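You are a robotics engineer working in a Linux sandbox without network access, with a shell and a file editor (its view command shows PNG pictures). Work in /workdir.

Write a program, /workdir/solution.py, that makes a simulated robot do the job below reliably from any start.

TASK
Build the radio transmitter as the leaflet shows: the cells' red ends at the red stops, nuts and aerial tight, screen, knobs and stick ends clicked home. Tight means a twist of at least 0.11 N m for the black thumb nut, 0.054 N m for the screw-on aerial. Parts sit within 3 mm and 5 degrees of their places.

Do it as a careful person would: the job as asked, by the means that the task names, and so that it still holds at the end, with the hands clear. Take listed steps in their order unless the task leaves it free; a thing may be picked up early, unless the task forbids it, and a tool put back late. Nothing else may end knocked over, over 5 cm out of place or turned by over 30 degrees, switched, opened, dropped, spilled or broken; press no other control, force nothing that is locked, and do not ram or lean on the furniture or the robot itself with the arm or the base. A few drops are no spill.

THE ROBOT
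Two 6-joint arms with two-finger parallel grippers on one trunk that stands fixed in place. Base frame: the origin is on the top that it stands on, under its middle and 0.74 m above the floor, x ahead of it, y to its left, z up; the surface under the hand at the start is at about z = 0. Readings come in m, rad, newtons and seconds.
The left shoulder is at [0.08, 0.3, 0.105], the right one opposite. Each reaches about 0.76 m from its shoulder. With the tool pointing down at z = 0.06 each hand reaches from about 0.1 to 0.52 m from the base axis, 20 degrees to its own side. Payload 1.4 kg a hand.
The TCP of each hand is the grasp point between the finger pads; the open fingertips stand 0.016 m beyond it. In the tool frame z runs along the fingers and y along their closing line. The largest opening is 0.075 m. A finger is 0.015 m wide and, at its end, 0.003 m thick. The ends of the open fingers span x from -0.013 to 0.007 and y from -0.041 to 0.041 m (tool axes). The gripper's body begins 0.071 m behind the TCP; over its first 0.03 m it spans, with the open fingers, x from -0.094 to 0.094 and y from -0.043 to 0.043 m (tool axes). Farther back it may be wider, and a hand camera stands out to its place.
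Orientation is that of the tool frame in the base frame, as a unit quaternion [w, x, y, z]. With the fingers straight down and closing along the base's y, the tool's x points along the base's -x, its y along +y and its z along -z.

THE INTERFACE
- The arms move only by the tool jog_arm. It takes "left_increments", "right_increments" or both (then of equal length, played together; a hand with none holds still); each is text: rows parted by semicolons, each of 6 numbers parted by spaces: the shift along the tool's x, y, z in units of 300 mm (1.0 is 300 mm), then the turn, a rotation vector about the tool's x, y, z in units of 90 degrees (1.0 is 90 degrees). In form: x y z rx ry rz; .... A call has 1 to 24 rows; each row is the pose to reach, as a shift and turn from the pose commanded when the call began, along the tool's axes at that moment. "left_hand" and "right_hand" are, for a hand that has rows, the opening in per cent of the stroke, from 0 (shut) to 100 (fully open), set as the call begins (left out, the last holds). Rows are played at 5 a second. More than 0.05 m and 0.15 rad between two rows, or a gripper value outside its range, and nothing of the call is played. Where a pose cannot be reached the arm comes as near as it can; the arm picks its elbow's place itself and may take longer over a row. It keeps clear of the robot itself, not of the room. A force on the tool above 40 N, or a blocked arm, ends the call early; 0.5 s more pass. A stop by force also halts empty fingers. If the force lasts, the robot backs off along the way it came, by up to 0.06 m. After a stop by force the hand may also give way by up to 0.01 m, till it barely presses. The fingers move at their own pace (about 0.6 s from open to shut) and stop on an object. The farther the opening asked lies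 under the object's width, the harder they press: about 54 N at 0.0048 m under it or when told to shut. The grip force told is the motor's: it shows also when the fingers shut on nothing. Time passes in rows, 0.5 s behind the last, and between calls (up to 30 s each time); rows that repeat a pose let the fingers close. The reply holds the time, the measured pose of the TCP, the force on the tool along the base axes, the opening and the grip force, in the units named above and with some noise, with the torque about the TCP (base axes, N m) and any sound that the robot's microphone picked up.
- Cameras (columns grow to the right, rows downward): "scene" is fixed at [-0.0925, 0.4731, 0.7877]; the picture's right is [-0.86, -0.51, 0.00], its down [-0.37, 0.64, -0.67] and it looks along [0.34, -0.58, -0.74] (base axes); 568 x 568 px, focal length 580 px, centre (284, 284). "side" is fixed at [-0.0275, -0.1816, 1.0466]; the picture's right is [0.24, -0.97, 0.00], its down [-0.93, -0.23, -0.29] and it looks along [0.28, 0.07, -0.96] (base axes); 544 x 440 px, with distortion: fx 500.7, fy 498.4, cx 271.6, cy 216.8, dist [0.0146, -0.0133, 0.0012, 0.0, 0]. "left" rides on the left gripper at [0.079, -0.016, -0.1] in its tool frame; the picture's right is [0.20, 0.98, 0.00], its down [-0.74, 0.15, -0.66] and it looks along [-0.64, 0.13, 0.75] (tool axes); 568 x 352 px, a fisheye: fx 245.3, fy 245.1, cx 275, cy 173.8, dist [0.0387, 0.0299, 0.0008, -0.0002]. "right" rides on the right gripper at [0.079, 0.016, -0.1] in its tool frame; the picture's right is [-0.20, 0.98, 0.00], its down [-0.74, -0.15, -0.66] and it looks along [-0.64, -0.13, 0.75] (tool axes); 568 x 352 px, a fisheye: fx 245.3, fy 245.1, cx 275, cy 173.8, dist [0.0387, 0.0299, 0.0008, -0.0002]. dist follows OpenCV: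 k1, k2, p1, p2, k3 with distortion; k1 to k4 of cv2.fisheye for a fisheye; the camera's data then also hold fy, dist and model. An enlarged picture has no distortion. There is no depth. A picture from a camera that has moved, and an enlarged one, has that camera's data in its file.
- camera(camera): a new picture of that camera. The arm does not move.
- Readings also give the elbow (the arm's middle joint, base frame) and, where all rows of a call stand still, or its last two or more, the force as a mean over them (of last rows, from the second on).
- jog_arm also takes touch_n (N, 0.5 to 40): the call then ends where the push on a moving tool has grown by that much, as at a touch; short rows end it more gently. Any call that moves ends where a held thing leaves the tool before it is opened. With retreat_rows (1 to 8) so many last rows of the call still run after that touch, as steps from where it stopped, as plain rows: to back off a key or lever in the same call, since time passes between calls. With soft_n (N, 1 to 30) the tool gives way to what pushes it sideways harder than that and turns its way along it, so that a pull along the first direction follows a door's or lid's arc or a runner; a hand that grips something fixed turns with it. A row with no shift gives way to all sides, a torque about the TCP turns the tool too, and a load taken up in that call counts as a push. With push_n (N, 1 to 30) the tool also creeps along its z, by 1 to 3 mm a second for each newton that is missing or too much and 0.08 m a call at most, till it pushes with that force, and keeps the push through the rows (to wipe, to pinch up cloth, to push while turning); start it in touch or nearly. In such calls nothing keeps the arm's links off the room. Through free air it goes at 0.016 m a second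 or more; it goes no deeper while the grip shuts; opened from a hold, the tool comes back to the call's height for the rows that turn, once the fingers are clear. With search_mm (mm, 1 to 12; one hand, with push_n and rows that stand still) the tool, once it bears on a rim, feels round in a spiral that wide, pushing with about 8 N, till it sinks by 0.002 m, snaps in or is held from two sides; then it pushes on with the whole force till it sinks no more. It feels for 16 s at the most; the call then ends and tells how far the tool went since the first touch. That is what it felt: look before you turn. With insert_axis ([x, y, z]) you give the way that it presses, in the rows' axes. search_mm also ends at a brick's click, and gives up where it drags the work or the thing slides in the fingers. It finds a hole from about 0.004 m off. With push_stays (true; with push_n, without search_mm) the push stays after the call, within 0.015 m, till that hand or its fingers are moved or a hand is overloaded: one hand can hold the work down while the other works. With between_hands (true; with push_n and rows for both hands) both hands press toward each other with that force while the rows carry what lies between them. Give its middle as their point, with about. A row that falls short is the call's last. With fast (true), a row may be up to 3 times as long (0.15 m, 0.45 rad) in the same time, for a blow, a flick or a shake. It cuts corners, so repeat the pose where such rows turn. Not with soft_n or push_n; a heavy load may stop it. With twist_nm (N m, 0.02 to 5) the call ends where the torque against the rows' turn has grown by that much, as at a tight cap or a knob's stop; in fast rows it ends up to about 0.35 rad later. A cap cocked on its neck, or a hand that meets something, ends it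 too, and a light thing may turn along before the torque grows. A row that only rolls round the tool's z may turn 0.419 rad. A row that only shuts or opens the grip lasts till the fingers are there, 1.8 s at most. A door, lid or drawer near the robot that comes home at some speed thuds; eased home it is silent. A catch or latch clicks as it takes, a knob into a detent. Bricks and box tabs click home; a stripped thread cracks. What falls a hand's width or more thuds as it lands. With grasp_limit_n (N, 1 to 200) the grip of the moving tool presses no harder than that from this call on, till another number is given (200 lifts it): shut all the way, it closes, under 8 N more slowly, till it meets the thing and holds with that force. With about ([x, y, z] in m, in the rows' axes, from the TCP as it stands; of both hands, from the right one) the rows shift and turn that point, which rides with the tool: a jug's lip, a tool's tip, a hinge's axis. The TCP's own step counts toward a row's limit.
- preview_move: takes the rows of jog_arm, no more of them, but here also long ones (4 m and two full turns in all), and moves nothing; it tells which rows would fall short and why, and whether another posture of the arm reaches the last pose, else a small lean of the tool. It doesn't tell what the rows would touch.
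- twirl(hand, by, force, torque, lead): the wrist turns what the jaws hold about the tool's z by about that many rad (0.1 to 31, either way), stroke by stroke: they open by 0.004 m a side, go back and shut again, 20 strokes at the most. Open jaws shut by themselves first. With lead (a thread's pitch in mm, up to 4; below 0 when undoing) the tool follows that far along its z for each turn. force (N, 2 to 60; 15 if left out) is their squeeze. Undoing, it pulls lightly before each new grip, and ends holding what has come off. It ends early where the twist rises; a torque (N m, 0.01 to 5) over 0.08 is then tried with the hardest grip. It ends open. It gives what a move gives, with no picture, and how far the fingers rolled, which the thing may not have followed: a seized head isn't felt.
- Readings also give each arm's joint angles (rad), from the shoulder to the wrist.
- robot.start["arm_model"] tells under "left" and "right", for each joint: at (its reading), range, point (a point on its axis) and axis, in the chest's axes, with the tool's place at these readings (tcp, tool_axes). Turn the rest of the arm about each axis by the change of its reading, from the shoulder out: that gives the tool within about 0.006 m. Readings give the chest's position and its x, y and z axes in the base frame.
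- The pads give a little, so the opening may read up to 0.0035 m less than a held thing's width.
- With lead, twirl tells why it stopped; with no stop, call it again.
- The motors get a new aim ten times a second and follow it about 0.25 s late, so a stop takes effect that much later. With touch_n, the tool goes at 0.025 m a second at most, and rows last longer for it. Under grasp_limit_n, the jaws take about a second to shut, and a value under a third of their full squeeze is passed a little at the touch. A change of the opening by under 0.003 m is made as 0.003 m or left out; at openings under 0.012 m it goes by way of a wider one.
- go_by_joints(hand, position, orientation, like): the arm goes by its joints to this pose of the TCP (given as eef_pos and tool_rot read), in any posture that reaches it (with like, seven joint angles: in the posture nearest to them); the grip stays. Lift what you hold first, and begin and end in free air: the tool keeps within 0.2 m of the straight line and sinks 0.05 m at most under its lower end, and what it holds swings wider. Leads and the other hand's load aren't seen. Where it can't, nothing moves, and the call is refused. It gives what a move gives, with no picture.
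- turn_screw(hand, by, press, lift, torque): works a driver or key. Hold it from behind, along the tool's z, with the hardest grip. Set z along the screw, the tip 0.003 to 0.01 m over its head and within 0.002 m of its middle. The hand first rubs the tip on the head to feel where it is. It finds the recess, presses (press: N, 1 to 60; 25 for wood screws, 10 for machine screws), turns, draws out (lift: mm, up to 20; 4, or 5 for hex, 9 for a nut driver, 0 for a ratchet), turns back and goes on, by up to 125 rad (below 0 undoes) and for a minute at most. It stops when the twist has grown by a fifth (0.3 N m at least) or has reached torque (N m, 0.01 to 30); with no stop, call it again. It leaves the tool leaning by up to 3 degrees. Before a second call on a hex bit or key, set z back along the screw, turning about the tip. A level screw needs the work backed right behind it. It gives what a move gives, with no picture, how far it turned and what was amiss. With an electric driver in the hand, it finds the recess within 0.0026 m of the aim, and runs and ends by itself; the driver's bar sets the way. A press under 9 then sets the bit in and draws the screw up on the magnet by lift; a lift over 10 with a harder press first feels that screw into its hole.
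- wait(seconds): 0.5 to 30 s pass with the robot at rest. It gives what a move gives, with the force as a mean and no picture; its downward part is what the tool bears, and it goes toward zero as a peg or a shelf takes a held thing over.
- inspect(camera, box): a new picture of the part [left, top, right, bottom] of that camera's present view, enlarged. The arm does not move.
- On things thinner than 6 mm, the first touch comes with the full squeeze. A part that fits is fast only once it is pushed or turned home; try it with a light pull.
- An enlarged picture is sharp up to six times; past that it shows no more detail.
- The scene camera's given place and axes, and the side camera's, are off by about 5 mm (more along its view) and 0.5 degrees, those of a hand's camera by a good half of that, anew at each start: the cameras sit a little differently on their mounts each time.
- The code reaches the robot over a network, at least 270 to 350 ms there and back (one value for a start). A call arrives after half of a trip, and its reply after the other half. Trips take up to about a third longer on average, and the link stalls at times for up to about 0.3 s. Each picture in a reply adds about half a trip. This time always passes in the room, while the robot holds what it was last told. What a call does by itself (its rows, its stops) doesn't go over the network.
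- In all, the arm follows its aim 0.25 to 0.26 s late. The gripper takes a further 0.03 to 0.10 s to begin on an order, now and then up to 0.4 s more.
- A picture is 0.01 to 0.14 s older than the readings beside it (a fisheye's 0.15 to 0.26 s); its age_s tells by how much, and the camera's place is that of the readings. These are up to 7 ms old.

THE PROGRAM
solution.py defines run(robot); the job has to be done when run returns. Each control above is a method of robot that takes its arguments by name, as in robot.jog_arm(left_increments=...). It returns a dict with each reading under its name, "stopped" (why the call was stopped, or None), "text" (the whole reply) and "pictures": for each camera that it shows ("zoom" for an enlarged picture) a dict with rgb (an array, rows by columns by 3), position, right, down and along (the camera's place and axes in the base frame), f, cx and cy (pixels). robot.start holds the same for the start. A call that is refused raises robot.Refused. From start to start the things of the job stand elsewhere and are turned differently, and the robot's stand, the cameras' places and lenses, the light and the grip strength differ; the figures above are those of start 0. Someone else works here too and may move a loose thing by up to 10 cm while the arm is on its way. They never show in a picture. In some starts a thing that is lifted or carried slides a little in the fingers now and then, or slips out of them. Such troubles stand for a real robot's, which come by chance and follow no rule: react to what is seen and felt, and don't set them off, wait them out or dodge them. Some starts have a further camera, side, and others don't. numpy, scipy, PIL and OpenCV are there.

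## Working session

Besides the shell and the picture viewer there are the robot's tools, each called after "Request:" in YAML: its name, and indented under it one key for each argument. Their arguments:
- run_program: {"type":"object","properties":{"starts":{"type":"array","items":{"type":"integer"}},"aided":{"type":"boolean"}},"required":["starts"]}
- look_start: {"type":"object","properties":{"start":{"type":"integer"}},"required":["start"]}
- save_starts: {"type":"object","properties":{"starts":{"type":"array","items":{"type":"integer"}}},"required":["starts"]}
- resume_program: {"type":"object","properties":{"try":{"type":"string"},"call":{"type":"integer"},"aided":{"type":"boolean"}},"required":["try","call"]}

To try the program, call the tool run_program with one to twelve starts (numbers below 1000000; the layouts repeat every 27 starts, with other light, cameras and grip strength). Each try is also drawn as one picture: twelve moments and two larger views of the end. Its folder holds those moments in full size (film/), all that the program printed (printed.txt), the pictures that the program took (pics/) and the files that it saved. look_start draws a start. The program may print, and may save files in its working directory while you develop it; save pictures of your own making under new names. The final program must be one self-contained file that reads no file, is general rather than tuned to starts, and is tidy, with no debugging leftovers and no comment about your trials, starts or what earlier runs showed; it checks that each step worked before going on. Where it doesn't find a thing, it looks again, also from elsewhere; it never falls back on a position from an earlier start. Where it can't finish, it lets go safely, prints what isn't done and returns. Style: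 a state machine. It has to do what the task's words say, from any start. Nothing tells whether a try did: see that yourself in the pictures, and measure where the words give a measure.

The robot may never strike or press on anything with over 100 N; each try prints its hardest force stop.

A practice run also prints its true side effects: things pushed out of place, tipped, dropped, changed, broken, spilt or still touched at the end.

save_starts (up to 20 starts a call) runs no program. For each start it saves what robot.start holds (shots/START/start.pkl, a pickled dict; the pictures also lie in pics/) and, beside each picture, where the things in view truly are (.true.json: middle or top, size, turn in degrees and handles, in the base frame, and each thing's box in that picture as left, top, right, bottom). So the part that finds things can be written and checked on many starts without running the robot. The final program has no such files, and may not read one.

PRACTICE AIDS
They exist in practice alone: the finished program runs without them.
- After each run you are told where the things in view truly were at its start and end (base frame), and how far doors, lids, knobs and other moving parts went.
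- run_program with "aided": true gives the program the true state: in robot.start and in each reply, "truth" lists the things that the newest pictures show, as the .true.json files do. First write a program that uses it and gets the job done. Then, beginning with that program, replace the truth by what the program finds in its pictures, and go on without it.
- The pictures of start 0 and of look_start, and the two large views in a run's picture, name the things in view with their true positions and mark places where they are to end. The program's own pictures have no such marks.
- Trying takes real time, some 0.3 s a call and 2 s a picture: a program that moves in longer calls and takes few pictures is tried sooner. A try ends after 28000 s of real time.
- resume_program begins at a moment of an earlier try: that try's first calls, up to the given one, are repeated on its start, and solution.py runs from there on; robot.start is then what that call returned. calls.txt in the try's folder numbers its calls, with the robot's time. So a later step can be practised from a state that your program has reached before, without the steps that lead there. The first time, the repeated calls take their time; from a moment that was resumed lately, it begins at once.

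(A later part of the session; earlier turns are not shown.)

```bash
cd /workdir && cat src/g_hand.py src/h_plan.py
```

```text
# ---------------------------------------------------------------- moving and looking with a hand

class Slip(Exception):
    """The load has left the fingers."""


class Hand:
    """One arm with its gripper and camera. All poses here are true ones, not the motors' readings."""

    def __init__(self, body, name, side):
        self.body, self.name, self.side = body, name, side
        self.foot = np.array([0.06, 0.3 * side, 0.105])
        self.joints, self.aim, self.sag, self.play = None, None, np.zeros(6), 0.0
        self.load, self.in_hand, self.anchor, self.grip = None, None, None, None
        self.cast = np.ones(3, np.float32)
        self.read(body.reply)
        self.lens = Picture(body.reply["pictures"][name])
        self.arm = Arm(self.foot, inverse(self.reading) @ self.lens.pose)

    def read(self, reply):
        w, x, y, z = reply[self.name + "_tool_rot"]
        self.reading = frame(Rotation.from_quat([x, y, z, w]).as_matrix(), reply[self.name + "_eef_pos"])
        self.opening = reply[self.name + "_opening"]
        self.swing_to(joints_for(shifted(self.reading, -self.foot)))

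    def swing_to(self, joints):
        if self.joints is not None:
            self.play = float(np.clip(self.play + self.joints[0] - joints[0], -PLAY, PLAY))
        self.joints = joints

    @property
    def pose(self):
        return self.arm.links(self.joints, self.play)[6, 0]

    @property
    def eye(self):
        return self.pose @ self.arm.camera()

    def fingers(self):
        """The fingers as things that hide others."""
        pose = self.pose
        return [(solids, pose @ frame(None, [0, side * self.opening / 2, 0])) for side, solids in FINGER_SOLIDS.items()]

    def bones(self, whole=True):
        """Points along the middle of the arm up to its elbow, or of the whole arm and its hand."""
        frames = self.arm.links(self.joints)[:, 0]
        shoulder, elbow, wrist = frames[1:4, :3, 3]
        corners = [shoulder * [1, 1, 0.4], shoulder, elbow]
        if whole:
            corners += [carry(frames[2], [FOREARM[0], 0, 0.06]), wrist, *carry(frames[6], np.array([
                [-44, 0, -150], [55, 0, -105], [-50, 0, -70], [-20, 0, -30]]) * MM)]
        return np.vstack([np.linspace(start, end, 6) for start, end in zip(corners, corners[1:])])

    def joints_to(self, pose):
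        joints = self.arm.joints(pose, self.play)
        swing = joints[0] - self.joints[0]
        return joints if abs(swing) < 0.04 * DEG else self.arm.joints(pose, -math.copysign(PLAY, swing))

    def take_aim(self):
        """Tells the motors to stay where they are, so that their aim is known again."""
        if self.aim is None:
            self.aim, reply = self.joints, self.body.reply
            with contextlib.suppress(self.body.robot.Refused):
                self.body.call("go_by_joints", hand=self.name, position=reply[self.name + "_eef_pos"],
                               orientation=reply[self.name + "_tool_rot"], like=reply[self.name + "_joint angles"])

    def send(self, aims, opening=None):
        """Plays rows of aims for the motors, and tells why they were stopped, if they were."""
        self.take_aim()
        options = {} if opening is None else {self.name + "_hand": float(np.clip(100 * opening / STROKE, 0, 100))}
        aims = in_rows([self.aim, *aims], 0.049, 0.147)
        for first in range(0, len(aims), 24):
            rows = np.array(aims[first:first + 24])
            steps = inverse(chain(self.aim)[6, 0]) @ chain(rows)[6]
            numbers = np.c_[steps[:, :3, 3] / 0.3, rotvec(steps[:, :3, :3]) / (np.pi / 2)]
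            options[self.name + "_increments"] = ";".join(" ".join(f"{n:.6f}" for n in row) for row in numbers)
            stopped = self.body.call("jog_arm", **options)["stopped"]
            self.aim = None if stopped else rows[-1]
            if self.load and self.opening < self.grip.width - 6 * MM:
                raise Slip
            if stopped:
                return stopped
        return None

    def follow(self, path, opening=None, rest=0, free=True):
        """Takes the joints along a path; in free air it also learns how far they sag."""
        self.take_aim()
        earlier = np.vstack([[self.joints] * 4, path])[:len(path)]
        aims = list(path + lead_for(path - earlier) - self.sag)
        if len(path) > 4:
            self.swing_to(earlier[-1])
        stopped = self.send(aims + aims[-1:] * rest, opening)
        if free and not stopped:
            miss = self.joints - path[-1]
            self.sag = self.sag + 0.12 * np.clip(miss, -2 * TRAIL, 2 * TRAIL)
            if np.abs(miss).max() > 1.5 * DEG:
                self.aim = None
        return stopped

    def travel(self, waypoints, opening=None):
        """Goes by the joints through the waypoints."""
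        return self.follow(np.array(in_rows([self.joints, *waypoints], 0.043, 0.135)), opening, 1)

    def glide(self, pose, stride=0.02, free=True):
        """Goes straight toward the pose, and gives the step that is left to it."""
        start = self.pose
        step = gap(pose, start)
        count = int(max(norm(step[:3]) / stride, norm(step[3:]) / 0.1)) + 1
        path = [self.arm.joints(nudged(start, step * share), self.play) for share in np.arange(1, count) / count]
        self.follow(np.array(path + [self.joints_to(pose)]), rest=count > 1, free=free)
        return gap(pose, self.pose)

    def settle(self, pose, within=0.5 * MM, tries=4, free=True):
        """Takes up what the soft joints have left of the way to the pose."""
        step = gap(pose, self.pose)
        for _ in range(tries):
            square = norm(step[3:]) < 0.5 * DEG
            if norm(step[:3] * [1, 1, 0.6]) < within and square:
                break
            self.glide(shifted(self.pose, step[:3]) if square else pose, free=free)
            step = gap(pose, self.pose)
        return step

    def press(self, force, rows=3):
        """Bears down on what is under the tool with that force, in N; with none it just stands there."""
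        self.take_aim()
        aim = self.joints - self.sag + strain_for(self.joints, -force * UP)
        return self.send([*np.linspace(self.aim, aim, rows + 1)[1:], aim])

    def rub(self, force, radius):
        """Bears down while going round in a spiral, so that a load finds its way off a rim."""
        strain, pose = strain_for(self.joints, -force * UP) - self.sag, self.pose
        shares = np.r_[np.linspace(0.3, 1, 22), 0, 0]
        poses = [nudged(pose, share * np.array([radius * np.cos(turn), radius * np.sin(turn), 0, 0, 0, 2 * DEG * np.sin(0.6 * turn)]))
                 for turn, share in enumerate(shares)]
        return self.send(list(self.arm.joints(np.array(poses), self.play) + strain))

    def set_opening(self, opening, rows=2):
        self.take_aim()
        return self.send([self.aim] * rows, opening)

    def picture(self, points, margin=0.0):
        """A picture enlarged to the points and a margin in m round them."""
        self.lens.pose = self.eye
        points = np.atleast_2d(points)
        pixels = np.clip(self.lens.project(points), 0, self.lens.size)
        margin *= self.lens.focal[0] / norm(points.mean(0) - self.lens.pose[:3, 3])
        side = np.clip(np.ptp(pixels, axis=0).max() + 2 * margin, 64, 300)
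        corner = np.clip((pixels.min(0) + pixels.max(0) - side) / 2, 0, self.lens.size - side)
        box = [int(n) for n in (*corner, *(corner + side))]
        data = self.body.robot.inspect(camera=self.name, box=box)["pictures"]["zoom"]
        picture = Picture(data)
        picture.pose, picture.hand, picture.joints, picture.play = self.eye, self, self.joints, self.play
        picture.tool, picture.fingers, picture.cast = self.pose, self.fingers(), self.cast
        picture.bones = np.vstack([self.bones(False), self.body.other(self).bones()])
        return picture


class Body:
    """The robot's two hands and its last reply."""

    def __init__(self, robot):
        self.robot, self.reply = robot, robot.start
        self.hands = [Hand(self, "left", 1), Hand(self, "right", -1)]

    def call(self, control, **arguments):
        self.reply = getattr(self.robot, control)(**arguments)
        for hand in self.hands:
            hand.read(self.reply)
        return self.reply

    def overview(self, camera):
        """A picture from one of the fixed cameras."""
        picture = Picture(self.robot.camera(camera=camera)["pictures"][camera])
        picture.hand, picture.joints, picture.fingers, picture.cast = None, None, [], np.ones(3, np.float32)
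        picture.bones = np.vstack([hand.bones() for hand in self.hands])
        return picture

    def other(self, hand):
        return self.hands[1 - self.hands.index(hand)]


# ---------------------------------------------------------------- choosing grips, places and ways

class Stance:
    """A hand at a part: the grip, the part's pose as it is held, the opening round it, and how awkward it all is."""

    def __init__(self, hand, grip, part, opening, cost):
        self.hand, self.grip, self.part, self.opening, self.cost = hand, grip, part, opening, cost
        self.tool = part @ grip.pose


class Planner:
    """Answers questions of reach and room for one state of the table."""

    def __init__(self, hands, relief):
        self.hands, self.relief = hands, relief

    @staticmethod
    def bones(frames):
        """Points along the arm from the middle of the upper arm to the wrist."""
        shoulder, elbow, wrist, neck = (frames[link, :, :3, 3] for link in (1, 2, 3, 4))
        bend = elbow + frames[2, :, :3, 0] * FOREARM[0] + frames[2, :, :3, 2] * 0.06
        return np.stack([(shoulder + elbow) / 2, elbow, bend, (2 * bend + wrist) / 3, (bend + 2 * wrist) / 3, wrist, neck], 1)

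    def arm_room(self, frames, body):
        """How clear the links are of the room, and the points of the hand's body of the arm's own upper arm."""
        shoulder, upper = frames[1, :, None, :3, 3], frames[1, :, None, :3, 2]
        along = np.clip(((body - shoulder) * upper).sum(2, keepdims=True), 0, UPPER_ARM)
        own = norm(body - shoulder - along * upper).min(1) - 0.05
        return np.minimum(self.relief.over(self.relief.wide, self.bones(frames)) - 0.045, own)

    def opening_at(self, hand, tool, width):
        """The opening that leaves the hand most room at that pose, and a cost for how little that is."""
        relief, best = self.relief, (None, np.inf)
        frames = hand.arm.links(hand.arm.joints(tool))
        for spare in (14 * MM, 8 * MM, 4 * MM):
            opening = min(width + spare, STROKE)
            body = carry(tool, HAND_BODY.at(opening))
            ends = carry(tool, np.vstack([FINGER_ENDS.at(between) for between in (width, (width + opening) / 2, opening + MM)]))
            if (relief.over(relief.exact, ends) > 0.2 * MM and relief.over(relief.fine, body) > 2 * MM
                    and self.arm_room(frames, body[None, ::3])[0] > 0):
                cost = (25 * (14 * MM - spare) + 0.4 * (relief.over(relief.fine, ends) < 0.2 * MM)
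                        + 0.6 * (relief.over(relief.coarse, body) < 5 * MM))
                best = min(best, (opening, cost), key=lambda pair: pair[1])
            if best[1] < 0.2:
                break
        return best

    def stances(self, kind, pose, lift, most_lean=52 * DEG):
        """For each hand and grip, the best stance at a part from which it can be lifted that far."""
        found, parts = {}, kind.spins(pose)
        tools = parts[None] @ np.array([grip.pose for grip in kind.grips])[:, None]
        leans = np.arccos(np.clip(-tools[..., 2, 2], -1, 1))
        raised = tools.copy()
        raised[..., 2, 3] += lift
        for hand in self.hands:
            joints = hand.arm.joints(np.stack([tools, raised]).reshape(-1, 4, 4)).reshape((2,) + leans.shape + (6,))
            room = joint_room(joints).min(0)
            costs = 0.3 * leans + 0.06 * np.abs(joints[0, ..., 5]) + 4 * np.maximum(0.3 - room, 0)
            costs[(room < 0.06) | (leans > most_lean) | (np.abs(tools[..., 2, 1]) > 0.3)] = np.inf
            for number, grip in enumerate(kind.grips):
                best = None
                for spin in np.argsort(costs[number]):
                    cost = costs[number, spin] + grip.cost
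                    if cost >= (best.cost if best else np.inf):
                        break
                    opening, tightness = self.opening_at(hand, tools[number, spin], grip.width)
                    if cost + tightness < (best.cost if best else np.inf):
                        best = Stance(hand, grip, parts[spin], opening, cost + tightness)
                if best:
                    found[hand, grip] = best
        return found

    def free_spots(self, radius, count):
        """Well-spread points within easy reach that have that much bare table round them."""
        bare = cv2.distanceTransform((self.relief.coarse[::2, ::2] < 2 * MM).astype(np.uint8), cv2.DIST_L2, 5) * 4 * MM
        points = np.stack(np.indices(bare.shape), 2) * 4 * MM + Relief.CORNER
        reach = np.array([norm(points - hand.foot[:2]) for hand in self.hands])
        merit = (np.minimum(bare, radius + 0.05) - 0.3 * np.maximum(np.abs(reach - 0.29).min(0) - 0.05, 0)
                 - 0.2 * np.maximum(reach.max(0) - 0.38, 0))
        merit[(bare < radius) | (points[..., 0] < 0.1) | (reach.min(0) > 0.46)] = -np.inf
        spots = []
        while len(spots) < count and merit.max() > -np.inf:
            spots.append(points[np.unravel_index(merit.argmax(), merit.shape)])
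            merit[norm(points - spots[-1]) < 0.06] = -np.inf
        return spots

    def transfer(self, thing, goals, lift):
        """The stances to take and to leave a part with, on the easiest way to one of the goal stances."""
        kind = thing.kind
        here = self.stances(kind, thing.pose, lift)
        ways = {key: (stance.cost, stance) for key, stance in goals.items()}
        stops = None
        for _ in range(4):
            open_ways = [(here[key].cost + ways[key][0], number, key) for number, key in enumerate(here) if key in ways]
            if open_ways and (min(open_ways)[0] < 2 or stops is not None):
                key = min(open_ways)[2]
                return here[key], ways[key][1]
            if stops is None:
                stops = self.stops(thing, lift)
            for stop in stops:
                onward = [stance.cost + ways[key][0] for key, stance in stop.items() if key in ways]
                for key, stance in stop.items() if onward else ():
                    cost = min(onward) + stance.cost + 1
                    if cost < ways.get(key, (np.inf,))[0]:
                        ways[key] = cost, stance
        return None

    def stops(self, thing, lift):
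        """The stances at places on the table where the part could be set down on its way."""
        kind = thing.kind
        rests = [rest for rest in kind.stances if rest is kind.stances[0] or thing.pose[2, 2] < 0.7 and abs(rest[2, 2]) < 0.7]
        stops = []
        for spot in self.free_spots(norm((kind.shape.high - kind.shape.low)) / 2 + 8 * MM, 7):
            for rest in rests:
                period = 1 if abs(rest[2, 2]) < 0.7 else kind.turns or 8
                for yaw in np.arange(0, 360 / period, 45) * DEG:
                    stops.append(self.stances(kind, frame(rot_z(yaw), [*spot, 0]) @ rest, lift))
        return stops

    def leeway(self, hand, path, opening, margin):
        """How much room the arm and its load have to spare at rows of joint angles; below zero it isn't enough."""
        frames = hand.arm.links(path)
        points = [HAND_BODY.at(opening)[::2], HAND_ROUGH.at(opening)]
        if hand.load:
            points.append(carry(hand.in_hand, hand.load.shape.points[::12]))
        points = np.vstack(points) @ frames[6, :, :3, :3].transpose(0, 2, 1) + frames[6, :, None, :3, 3]
        other = hand.body.other(hand)
        theirs = np.vstack([self.bones(other.arm.links(other.joints))[0], carry(other.pose, HAND_BODY.at(other.opening)[::16]),
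                            carry(other.pose, HAND_ROUGH.at(other.opening)[::16])])
        apart = cKDTree(theirs).query(np.concatenate([points[:, ::8], self.bones(frames)], 1), distance_upper_bound=0.1)[0].min(1)
        return np.min([self.relief.over(self.relief.coarse, points) - margin, self.arm_room(frames, points[:, ::3]),
                       apart - 0.06, 0.2 * (joint_room(path) - 0.02)], 0)

    def raised(self, hand, pose, opening, margin):
        """The joint angles on the way straight up from a pose till the hand is clear, or as clear as it gets."""
        path = hand.arm.joints(np.array([shifted(pose, height * UP) for height in np.arange(0, 0.13, 0.01)]))
        path = path[:max(np.logical_and.accumulate(joint_room(path) > 0.03).sum(), 1)]
        return list(path[:np.minimum(self.leeway(hand, path, opening, margin), 0).argmax() + 1])

    def passable(self, hand, path, opening, margin):
        """Whether a path is clear, once it has left a tight place in which it may begin."""
        leeway = np.minimum(self.leeway(hand, path, opening, margin), 0)
        return leeway[-1] == 0 and (leeway >= np.maximum.accumulate(leeway) - 2 * MM).all()

    def route(self, hand, pose, opening):
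        """Waypoints from where the hand is to a pose: up, across by the joints, and down."""
        for margin in (0.02, 0.01, 4 * MM):
            up, down = self.raised(hand, hand.pose, opening, margin), self.raised(hand, pose, opening, margin)[::-1]
            start, end = up[-1], down[0]
            for via in self.detours(start, end) if self.passable(hand, end[None], opening, margin) else ():
                corners = [start] + via + [end]
                path = np.vstack([np.linspace(a, b, int(np.abs(b - a).sum() / 0.06) + 2) for a, b in zip(corners, corners[1:])])
                if all(self.passable(hand, part, opening, margin) for part in (np.vstack([path[::5], end]), path)):
                    return up[2:-1:2] + up[1:][-1:] + via + down[:-1:2] + down[-1:]
        return None

    @staticmethod
    def detours(start, end):
        yield []
        for lift in (0.15, 0.3, 0.5):
            yield [(start + end) / 2 - [0, lift, 0, 0, 0, 0]]
            yield [joints - [0, lift, 0, 0, 0, 0] for joints in (start, end)]
        for folded in ([0.1, 1.5, 1.2, 0], [-0.1, 1.7, 1.3, 0], [0.3, 1.1, 1.3, 0], [-0.4, 2.0, 1.0, 0]):
            for roll in ((start[5], end[5]), (start[5], start[5]), (end[5], end[5]), (0, 0)):
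                yield [np.r_[joints[0], folded, turn] for joints, turn in zip((start, end), roll)]
        chance = np.random.default_rng(0)
        for _ in range(40):
            yield [(start + end) / 2 + chance.normal(0, [0.3, 0.3, 0.3, 0.3, 0.4, 0.7]) - [0, 0.25, 0, 0, 0, 0]]
```

```bash
cd /workdir && cat src/i_look.py src/j_find.py
```

```text
# ---------------------------------------------------------------- measuring things with the hands' cameras

FINGER_RIMS = Shape([finger_outline(-1), finger_outline(1), block(-44, 0, -82, -68, 76, 90, "dark", lines=False)], 0.4)
FIRM = 0.42


def looking_postures():
    """Joint angles, spread by chance, that hold the tool over the table and pointing more or less down."""
    joints = np.random.default_rng(0).uniform([-1.9, -0.55, 0.6, -0.3, -0.9, -1.95], [1.9, 1.1, 2.6, 1.43, 0.9, 1.95], (120000, 6))
    tools = np.vstack([chain(rows)[6] for rows in np.split(joints, 12)])
    return joints[(tools[:, 2, 2] < -0.35) & (np.abs(tools[:, 2, 3] - 0.09) < 0.12)]


POSTURES = looking_postures()
POSTURE_TOOLS, POSTURE_ARMS = chain(POSTURES)[6], chain(POSTURES)[1, :, :3] @ [0, 0, 0.08, 1]


def spread_of(shifts, turns, axes=None):
    """The covariance of a pose from spreads in mm and degrees along the axes of a pose."""
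    turn = np.eye(6) if axes is None else both_axes(axes)
    return turn @ np.diag(np.r_[np.array(shifts) * MM, np.array(turns) * DEG] ** 2) @ turn.T


def about(covariance, lever):
    """The covariance of a pose, taken at a point that lies a lever from its origin."""
    move = np.eye(6)
    move[:3, 3:] = np.cross(lever, np.eye(3))
    return move @ covariance @ move.T


def resting_spread(kind, pose, shift, swing):
    """The covariance of a thing that rests on the table, or on the tray if it is a cell."""
    height, tilt = (3, 8) if kind is CELL else (0.3, 0.15) if abs(pose[2, 2]) > 0.9 else (0.7, 2.5)
    return spread_of([shift / MM, shift / MM, height], [tilt, tilt, swing / DEG])


def trim_camera(hand):
    """Finds where the camera sits on the hand from the open fingers, and tells whether they showed well."""
    picture = hand.picture(carry(hand.pose, FINGER_RIMS.points[FINGER_RIMS.points[:, 2] > -0.012] * [1, 1.3, 1]))
    tones_of(picture)
    picture.pose = hand.arm.mount
    start, _ = slide(picture, FINGER_RIMS, np.eye(4), 40)
    fit = Fit(picture, FINGER_RIMS, start, spread_of([3, 3, 3], [0.3, 0.3, 0.4]), reaches=(8, 6, 4, 2, 2))
    if fit.score > 0.7:
        hand.arm.mount = inverse(fit.pose) @ hand.arm.mount
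    return fit.score > 0.7


def swung(pose, point, angle):
    """The pose turned about the upright through a point of its own."""
    pivot = carry(pose, point)
    return frame(rot_z(angle), pivot) @ shifted(pose, -pivot)


def matches(picture, shape, poses, covariance, screens, keep=2):
    """The fits of a shape from the most promising of the poses, where it is expected to be about at the first."""
    eye = picture.pose[:3, 3]
    reach = 3 * picture.focal[0] / norm(carry(poses[0], shape.middle) - eye) * np.linalg.eigvalsh(covariance[:3, :3])[-1] ** 0.5
    starts = []
    for pose in poses:
        start, worth = slide(picture, shape, pose, int(np.clip(reach, 6, 110)), screens)
        middle, moved = carry(pose, shape.middle), carry(start, shape.middle)
        if covariance[2, 2] < 0.3 * covariance[0, 0] and moved[2] < eye[2] - 0.3 * norm(moved - eye):
            start = shifted(start, (moved - eye) * (middle[2] - moved[2]) / (moved[2] - eye[2]))
        starts.append((worth, start))
    starts = [start for _, start in sorted(starts, key=lambda pair: -pair[0])[:keep]]
    fits = [Fit(picture, shape, start, covariance, screens, (12, 8, 5, 3, 2) if reach > 30 else (6, 4, 2)) for start in starts]
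    return fits + [Fit(picture, shape, poses[0], covariance, screens, (8, 5, 3, 2))] if reach < 30 else fits


def match(*arguments):
    return max(matches(*arguments), key=lambda fit: fit.score)


class Sight:
    """Measures the things on the table and in the hands, and keeps the arms calibrated by what it sees."""

    def __init__(self, body, things):
        self.body, self.things = body, things
        self.calibration = Calibration([hand.arm for hand in body.hands])

    def screens(self, picture, thing):
        """What may hide a part of the thing."""
        others = [other for other in self.things if other is not thing and norm(other.middle - thing.middle) < 0.2]
        hand = picture.hand
        held = [(hand.load.shape.solids, picture.tool @ hand.in_hand)] if hand.load else []
        return picture.fingers + held + [(other.shape.solids, other.pose) for other in others]

    def sway(self, hand, joints, point):
        """The covariance that the doubt about the place of a hand's camera, or of a fixed one, adds to a pose at that point."""
        return 4 * self.calibration.doubt_at(hand.arm, joints, point) if hand else spread_of([8] * 3, [0.5] * 3)

    def locate(self, picture, thing):
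        """Moves the thing to where the picture shows it, and gives the fit; None if it doesn't show."""
        kind, upright = thing.kind, abs(thing.pose[2, 2]) > 0.7
        swing = min(thing.doubt / (0.6 * kind.size), 0.35)
        covariance = resting_spread(kind, thing.pose, thing.doubt, swing) + self.sway(picture.hand, picture.joints, thing.pose[:3, 3])
        step = 5 * MM / kind.size
        yaws = sorted(np.arange(-int(2 * swing / step), int(2 * swing / step) + 1) * step, key=abs)
        if upright and not kind.turns:
            yaws = [0]
        elif kind is STICK_END:
            yaws += [yaw + np.pi for yaw in yaws]
        fit = match(picture, thing.shape, [swung(thing.pose, thing.shape.middle, yaw) for yaw in yaws], covariance,
                    self.screens(picture, thing), 4 if kind is STICK_END else 2)
        if fit.score < FIRM:
            return None
        thing.pose, thing.doubt = fit.pose, 1.5 * MM
        if thing.kind in (BACK, FACE) and abs(thing.pose[2, 3]) < 8 * MM + 3 * covariance[2, 2] ** 0.5 and fit.score > 0.6:
            self.learn(picture, thing, fit)
        return fit

    def refine(self, picture, thing, shifts, turns):
        """The fit of a part that sits in the work with little play, given in mm and degrees."""
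        return Fit(picture, thing.shape, thing.pose, spread_of(shifts, turns), self.screens(picture, thing), (8, 5, 3, 2))

    def learn(self, picture, thing, fit):
        if thing.spot is None:
            thing.spot = self.calibration.new_spot(fit.pose)
        ray = unit(fit.pose[:3, 3] - picture.pose[:3, 3])
        covariance = np.linalg.inv(fit.weight + 1e-3 * np.eye(6)) / 2 + spread_of([0.2] * 3, [0.06] * 3)
        covariance[:3, :3] += np.outer(ray, ray) * (0.2 * MM) ** 2
        axes, seen = both_axes(picture.pose), inverse(picture.pose) @ fit.pose
        self.calibration.add(picture.hand.arm, picture.joints, picture.play, thing.spot, seen, axes.T @ covariance @ axes)
        self.calibration.solve(4)
        self.renew(picture)
        thing.pose = picture.pose @ seen

    @staticmethod
    def renew(picture):
        """Gives a picture the pose that the present calibration tells."""
        arm = picture.hand.arm
        tool = arm.links(picture.joints, picture.play)[6, 0]
        picture.fingers = [(solids, tool @ inverse(picture.tool) @ place) for solids, place in picture.fingers]
        picture.tool, picture.pose = tool, tool @ arm.camera()

    def weigh_load(self, picture, slack=1.0):
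        """Measures how the load sits between the fingers, and tells whether it is still there."""
        hand, tool = picture.hand, picture.tool
        expected, shape = tool @ hand.anchor, hand.load.shape
        lever = expected[:3, 3] - carry(tool, [0, 0, 12 * MM])
        snug = about(spread_of([0.8 * slack, 0.3, 0.5 * slack], [0.7, 1.5 * slack, 0.7], tool), lever)
        loose = about(spread_of([2.5, 0.3, 4], [1, 12, 1], tool), lever)
        fit = Fit(picture, shape, expected, snug, picture.fingers, (6, 4, 2, 2))
        miss = gap(fit.pose, expected)
        if fit.score < 0.6 or miss @ np.linalg.solve(snug, miss) > 16:
            pivot = tool @ frame(None, [0, 0, 12 * MM])
            poses = [pivot @ frame(rot_y(swing * DEG)) @ inverse(pivot) @ expected for swing in (0, -6, 6, -13, 13, -22, 22)]
            best = match(picture, shape, poses, loose, picture.fingers, 4)
            if best.score > max(fit.score + 0.05, FIRM):
                fit, hand.anchor = best, inverse(tool) @ best.pose
        if fit.score < 0.8 * FIRM:
            return False
        hand.in_hand = inverse(tool) @ fit.pose
        return True

    def views(self, hand, planner, point, span, distance, margin=0.02):
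        """Clear postures in which the hand's camera shows the span round a point from about that distance, and their costs."""
        cameras = POSTURE_TOOLS @ hand.arm.camera()
        eyes = cameras[:, :3, 3] + hand.foot
        costs = 4 * np.abs(np.log(norm(eyes - point) / distance)) + 3 * np.abs(unit(eyes - point)[:, 2] - 0.93)
        near = np.flatnonzero(costs < 2)
        targets = point + np.vstack([circle(0, 0, 0, 2 * span / MM, 10), circle(0, 0, 0, span / MM, 6), np.zeros((3, 3))])
        rays = targets - eyes[near, None]
        hand.lens.pose = hand.eye
        free = np.ones(hand.lens.size[::-1], np.uint8)
        for solids, place in hand.fingers():
            blot(hand.lens, free, solids, place, 3, 0)
        free[int(0.8 * len(free)):] = 0
        hand.lens.pose = np.eye(4)
        pixels = hand.lens.project(rays @ cameras[near, :3, :3])
        u, v = np.moveaxis(np.clip(pixels, 0, hand.lens.size - 1).astype(int), 2, 0)
        shown = hand.lens.holds(pixels, 8) & (free[v, u] > 0)
        for bone in (hand.foot * [1, 1, 0.4], hand.foot, POSTURE_ARMS[near] + hand.foot):
            shown &= norm(np.cross(unit(rays), (bone - eyes[near])[:, None])) > 0.055
        costs = costs[near] + 5 * (1 - shown.mean(1)) + 0.1 * np.abs(POSTURES[near] - hand.joints).sum(1)
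        best = np.argsort(costs)[:120]
        best = best[planner.leeway(hand, POSTURES[near[best]], hand.opening, margin) >= 0] if len(best) else best
        return POSTURES[near[best]], costs[best]

    def gain(self, hand, joints, point):
        """How much a sighting of the point from there would tell about the arm."""
        doubt = self.calibration.doubt_at(hand.arm, joints, point)
        return np.linalg.slogdet(np.eye(6) + np.linalg.solve(spread_of([0.4] * 3, [0.12] * 3), doubt))[1]


# ---------------------------------------------------------------- finding things by their colours and edges

TONES = ("robot", "table", "red", "orange", "yellow", "green", "blue", "dark", "grey", "light")
PASSES_FOR = {
    "table": {"table": 1, "dark": 0.3, "grey": 0.4, "blue": 0.3},
    "red": {"red": 1, "orange": 0.3, "light": 0.3, "dark": 0.2},
    "orange": {"orange": 1, "red": 0.6, "yellow": 0.6},
    "yellow": {"yellow": 1, "orange": 0.6},
    "gold": {"yellow": 1, "orange": 1, "dark": 0.4, "grey": 0.4, "light": 0.5},
    "green": {"green": 1, "dark": 0.3, "light": 0.2, "grey": 0.2},
    "blue": {"blue": 1, "table": 0.6, "light": 0.5, "grey": 0.4},
    "dark": {"dark": 1, "grey": 0.7, "light": 0.2, "table": 0.15},
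    "silver": {"light": 1, "grey": 1, "dark": 0.6, "table": 0.3},
    "white": {"light": 1, "grey": 0.7, "dark": 0.15, "table": 0.1}}
WORTH = {colour: np.array([0.5] + [tones.get(tone, 0) for tone in TONES[1:]], np.float32) for colour, tones in PASSES_FOR.items()}

# For each kind: the colour that gives it away, the tones of that colour, and the least and most mm2 of them.
TELLTALES = {
    BACK: ("dark", ("dark", "grey", "light", "red"), 9000, 50000), FACE: ("white", ("light", "grey"), 8000, 45000),
    BOARD: ("green", ("green",), 500, 5000), RED_GIMBAL: ("red", ("red",), 150, 1800),
    BLUE_GIMBAL: ("dark", ("dark", "grey", "light", "blue"), 700, 7000), MODULE: ("orange", ("orange", "red", "yellow"), 350, 2500),
    CELL: ("green", ("green",), 250, 2600), SCREEN: ("orange", ("orange", "yellow"), 20, 500),
    TOGGLE: ("green", ("green",), 70, 1200), KNOB: ("yellow", ("yellow", "orange"), 100, 700),
    AERIAL: ("gold", ("orange", "yellow"), 25, 350), TRAY: ("white", ("light",), 1500, 9000),
    NUT: ("dark", ("dark",), 130, 1600), STICK_END: ("silver", ("light", "grey"), 50, 700)}


def robot_in(picture):
    """Where the fingers show in a picture, and where any part of the robot may."""
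    fingers = np.zeros(picture.rgb.shape[:2], np.uint8)
    for solids, place in picture.fingers:
        blot(picture, fingers, solids, place, 3, 1)
    rays = picture.rays(np.stack(np.meshgrid(*(np.arange(2, size, 4) for size in picture.size)), 2))
    towards = picture.bones - picture.pose[:3, 3]
    arms = (rays @ towards.T > np.sqrt(np.maximum(norm(towards) ** 2 - 0.055 ** 2, 0))).any(2).astype(np.uint8)
    return cv2.erode(fingers, disc(8)) > 0, (fingers | cv2.resize(arms, tuple(picture.size), interpolation=cv2.INTER_NEAREST)) > 0


def tones_of(picture):
    """The number in TONES of each pixel."""
    if hasattr(picture, "labels"):
        return picture.labels
    fingers, robot = robot_in(picture)
    rgb = cv2.GaussianBlur(picture.rgb.astype(np.float32), (0, 0), 1.0) + 2
    if fingers.sum() > 300:
        grey = rgb[fingers].mean(0) / np.float32([1.05, 1.0, 0.96])
        picture.cast[:] = np.clip(grey.mean() / grey, 0.85, 1.18) ** 0.7
    rgb *= picture.cast
    hue, saturation, value = np.moveaxis(cv2.cvtColor(rgb, cv2.COLOR_RGB2HSV), 2, 0)
    soft = cv2.GaussianBlur(picture.tones, (0, 0), 1.0)
    slope = np.sqrt(sum((cv2.Sobel(soft, cv2.CV_32F, *order, scale=1 / 8) ** 2).mean(2) for order in ((1, 0), (0, 1))))
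    warmth = rgb[..., 0] / rgb[..., 2]
    bluish = (warmth < 0.8) & (hue > 180) & (hue < 230)
    smooth = np.where(warmth < 0.88, slope < 0.02, (slope < 0.012) & ((warmth < 1.06) | (value < 70))) & ~robot
    count, patches = cv2.connectedComponents(smooth.astype(np.uint8), connectivity=4)
    blue_patches = np.bincount(patches.ravel(), bluish.ravel(), count) > 0.3 * np.bincount(patches.ravel(), minlength=count)
    table = blue_patches[patches] & smooth | bluish & (warmth < 0.74) & (value > 50)
    around = cv2.blur((value * table).astype(np.float32), (61, 61)) + 0.02 * (np.median(value[table]) if table.any() else 120)
    brightness = value * (cv2.blur(table.astype(np.float32), (61, 61)) + 0.02) / around
    labels = np.select([brightness < 0.72, brightness < 1.15], [TONES.index("dark"), TONES.index("grey")], TONES.index("light"))
    labels[table] = TONES.index("table")
    vivid = (saturation > 0.42) & (saturation * value > 24)
    for tone, low, high in (("red", 335, 361), ("red", 0, 12), ("orange", 12, 38), ("yellow", 38, 68), ("green", 68, 172)):
        labels[vivid & (hue >= low) & (hue < high)] = TONES.index(tone)
    labels[(saturation > 0.66) & (hue > 203) & (hue < 250) & (brightness > 0.8)] = TONES.index("blue")
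    picture.labels = np.where(robot, 0, labels).astype(np.uint8)
    return picture.labels


def blot(picture, image, solids, place, margin, value):
    """Paints over solids in an image of the picture's size, and margin pixels round them."""
    for solid in solids:
        corners = carry(place, solid.corners)
        if (unit(corners - picture.pose[:3, 3]) @ picture.pose[:3, 2]).min() > 0.2:
            hull = cv2.convexHull(np.rint(picture.project(corners)).astype(np.int32))
            cv2.fillConvexPoly(image, hull, value)
            cv2.polylines(image, [hull], True, value, 2 * margin + 1)


def skin_in(picture, kind, pose):
    """The pixels and colours of the skin points of a kind that face the camera, with a ring of table round them."""
    points, normals, colours = kind.skin
    eye = carry(inverse(pose), picture.pose[:3, 3])
    shown = np.flatnonzero((normals * unit(eye - points)).sum(1) > 0.2)
    shown = shown[~hidden(kind.shape.solids, points[shown], eye)]
    hull = cv2.convexHull(picture.project(carry(pose, kind.shape.corners)).astype(np.float32))[:, 0]
    angles = np.arange(24) * np.pi / 12
    outward = np.c_[np.cos(angles), np.sin(angles)]
    ring = hull[(hull @ outward.T).argmax(0)] + outward * 4 * MM * picture.focal[0] / norm(eye)
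    return np.vstack([picture.project(carry(pose, points[shown])), ring]), np.r_[colours[shown], ["table"] * len(ring)]


def likeness(picture, pixels, colours, reach=0):
    """How well the colours at the pixels agree with the expected ones, for each shift up to reach."""
    shifts = np.arange(-reach, reach + 1, max(reach // 7, 1))
    u, v = np.rint(pixels).astype(int).T
    labels = np.pad(tones_of(picture), 1)
    seen = labels[np.clip(v[:, None, None] + shifts[:, None] + 1, 0, len(labels) - 1),
                  np.clip(u[:, None, None] + shifts + 1, 0, labels.shape[1] - 1)]
    total, weights = 0, 0
    for colour in set(colours):
        own = colours == colour
        weight = own.sum() ** 0.5
        total, weights = total + weight * WORTH[colour][seen[own]].mean(0), weights + weight
    return total / weights, shifts


def patches_of(picture, kind, known, chart):
    """The middle pixels of the patches of colour that could belong to a thing of that kind."""
    _, tones, least, most = TELLTALES[kind]
    mask = np.isin(tones_of(picture), [TONES.index(tone) for tone in tones]).astype(np.uint8)
    scale = picture.focal[0] / picture.pose[2, 3] * MM * max(-picture.pose[2, 2], 0.7)
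    for thing in known:
        if TRAY not in (kind, thing.kind) or CELL not in (kind, thing.kind):
            blot(picture, mask, thing.shape.solids, thing.pose, int(2 * scale), 0)
        elif kind is TRAY:
            blot(picture, mask, thing.shape.solids, thing.pose, 0, 1)
    mask = cv2.morphologyEx(mask, cv2.MORPH_CLOSE, disc(max(scale * min(least ** 0.5 / 8, 4), 1)))
    mask = opened(mask, scale * min(least ** 0.5 / 6, 20)).astype(np.uint8)
    _, _, boxes, middles = cv2.connectedComponentsWithStats(mask)
    for box, middle in zip(boxes[1:], middles[1:]):
        place = picture.on_level(middle, 0.01)
        area = box[4] * (norm(place - picture.pose[:3, 3]) / picture.focal[0] / MM) ** 2
        if least < area < most and chart.bench[chart.cell(place)] and not chart.walled[chart.cell(place)]:
            yield middle


def rests_of(kind, toppled):
    """The poses over the origin in which a thing of that kind may be met."""
    for rest in kind.stances if toppled or kind in (STICK_END, AERIAL) else kind.stances[:1]:
        period = (kind.turns or 360) if abs(rest[2, 2]) > 0.7 else 1
        for yaw in np.arange(0, 360 / period, np.clip(0.9 / kind.size, 5, 20)):
            yield frame(rot_z(yaw * DEG), (2 * MM if kind is CELL else 0) * UP) @ rest


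def recognise(picture, kind, pixel, known, sway, toppled=False):
    """The best (merit, pose) of a thing of that kind whose telltale colour is at the pixel."""
    place, guesses = picture.on_level(pixel, 0.01) * [1, 1, 0], []
    reach = int((4 * MM + 0.1 * kind.size) * picture.focal[0] / norm(place - picture.pose[:3, 3]))
    for rest in rests_of(kind, toppled):
        pose = shifted(rest, place)
        pixels, colours = skin_in(picture, kind, pose)
        telltale = pixels[colours == TELLTALES[kind][0]]
        if len(telltale):
            move = pixel - telltale.mean(0)
            worth, shifts = likeness(picture, pixels + move, colours, reach)
            move = move + shifts[list(np.unravel_index(worth.argmax(), worth.shape))][::-1]
            middle = carry(pose, kind.shape.middle)
            guesses.append((worth.max(), shifted(pose, picture.on_level(picture.project(middle) + move, middle[2]) - middle)))
    guesses.sort(key=lambda guess: -guess[0])
    poses = [pose for worth, pose in guesses[:8 if kind.size > 0.2 else 18] if worth > max(0.55, guesses[0][0] - 0.12)]
    if not poses:
        return 0.0, None
    screens = picture.fingers + [(thing.shape.solids, thing.pose) for thing in known if norm(thing.middle - place) < 0.12]
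    fits = matches(picture, kind.shape, poses, resting_spread(kind, poses[0], 4 * MM, 6 * DEG) + sway, screens, 4)
    return max(((merit(picture, kind, fit), fit.pose) for fit in fits), key=lambda pair: pair[0])


def merit(picture, kind, fit):
    """How sure it is, from 0 to 1, that a fit has met a thing of that kind."""
    pixels, colours = skin_in(picture, kind, fit.pose)
    u, v = np.clip(np.rint(pixels), 0, picture.size - 1).astype(int).T
    shown = picture.holds(pixels) & (tones_of(picture)[v, u] > 0)
    if shown.sum() < 10:
        return 0.0
    colouring = likeness(picture, pixels[shown], colours[shown])[0].max()
    return float(fit.score ** 0.6 * colouring ** 0.4 * min(shown.mean() / 0.7, 1) ** 0.5)


def find(pictures, kind, known, chart, sway_of, least, toppled=False):
    """The things of a kind that the pictures show besides the known ones, each with its merit, the surest first."""
    guesses = []
    for picture in pictures:
        for pixel in patches_of(picture, kind, known, chart):
            place = picture.on_level(pixel, 0.01)
            if not any(worth > 0.8 and norm(carry(pose, kind.shape.middle) - place) < 0.45 * kind.size for worth, pose in guesses):
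                guesses.append(recognise(picture, kind, pixel, known, sway_of(picture.hand, picture.joints, place), toppled))
    found = []
    for worth, pose in sorted(guesses, key=lambda guess: -guess[0]):
        if worth > least:
            thing = Thing(kind, pose, 4 * MM)
            if not any(overlap(thing, other) for other in known + [other for _, other in found]):
                found.append((worth, thing))
    return found


def overlap(thing, other):
    """Whether two things are so near that they can't both be there."""
    if TRAY in (thing.kind, other.kind) and thing.kind is not other.kind:
        return False
    if thing.kind is other.kind and norm(thing.middle - other.middle) < 0.012:
        return True
    return depth_in(other.shape.solids, carry(inverse(other.pose) @ thing.pose, thing.kind.skin[0])) > 3 * MM
```

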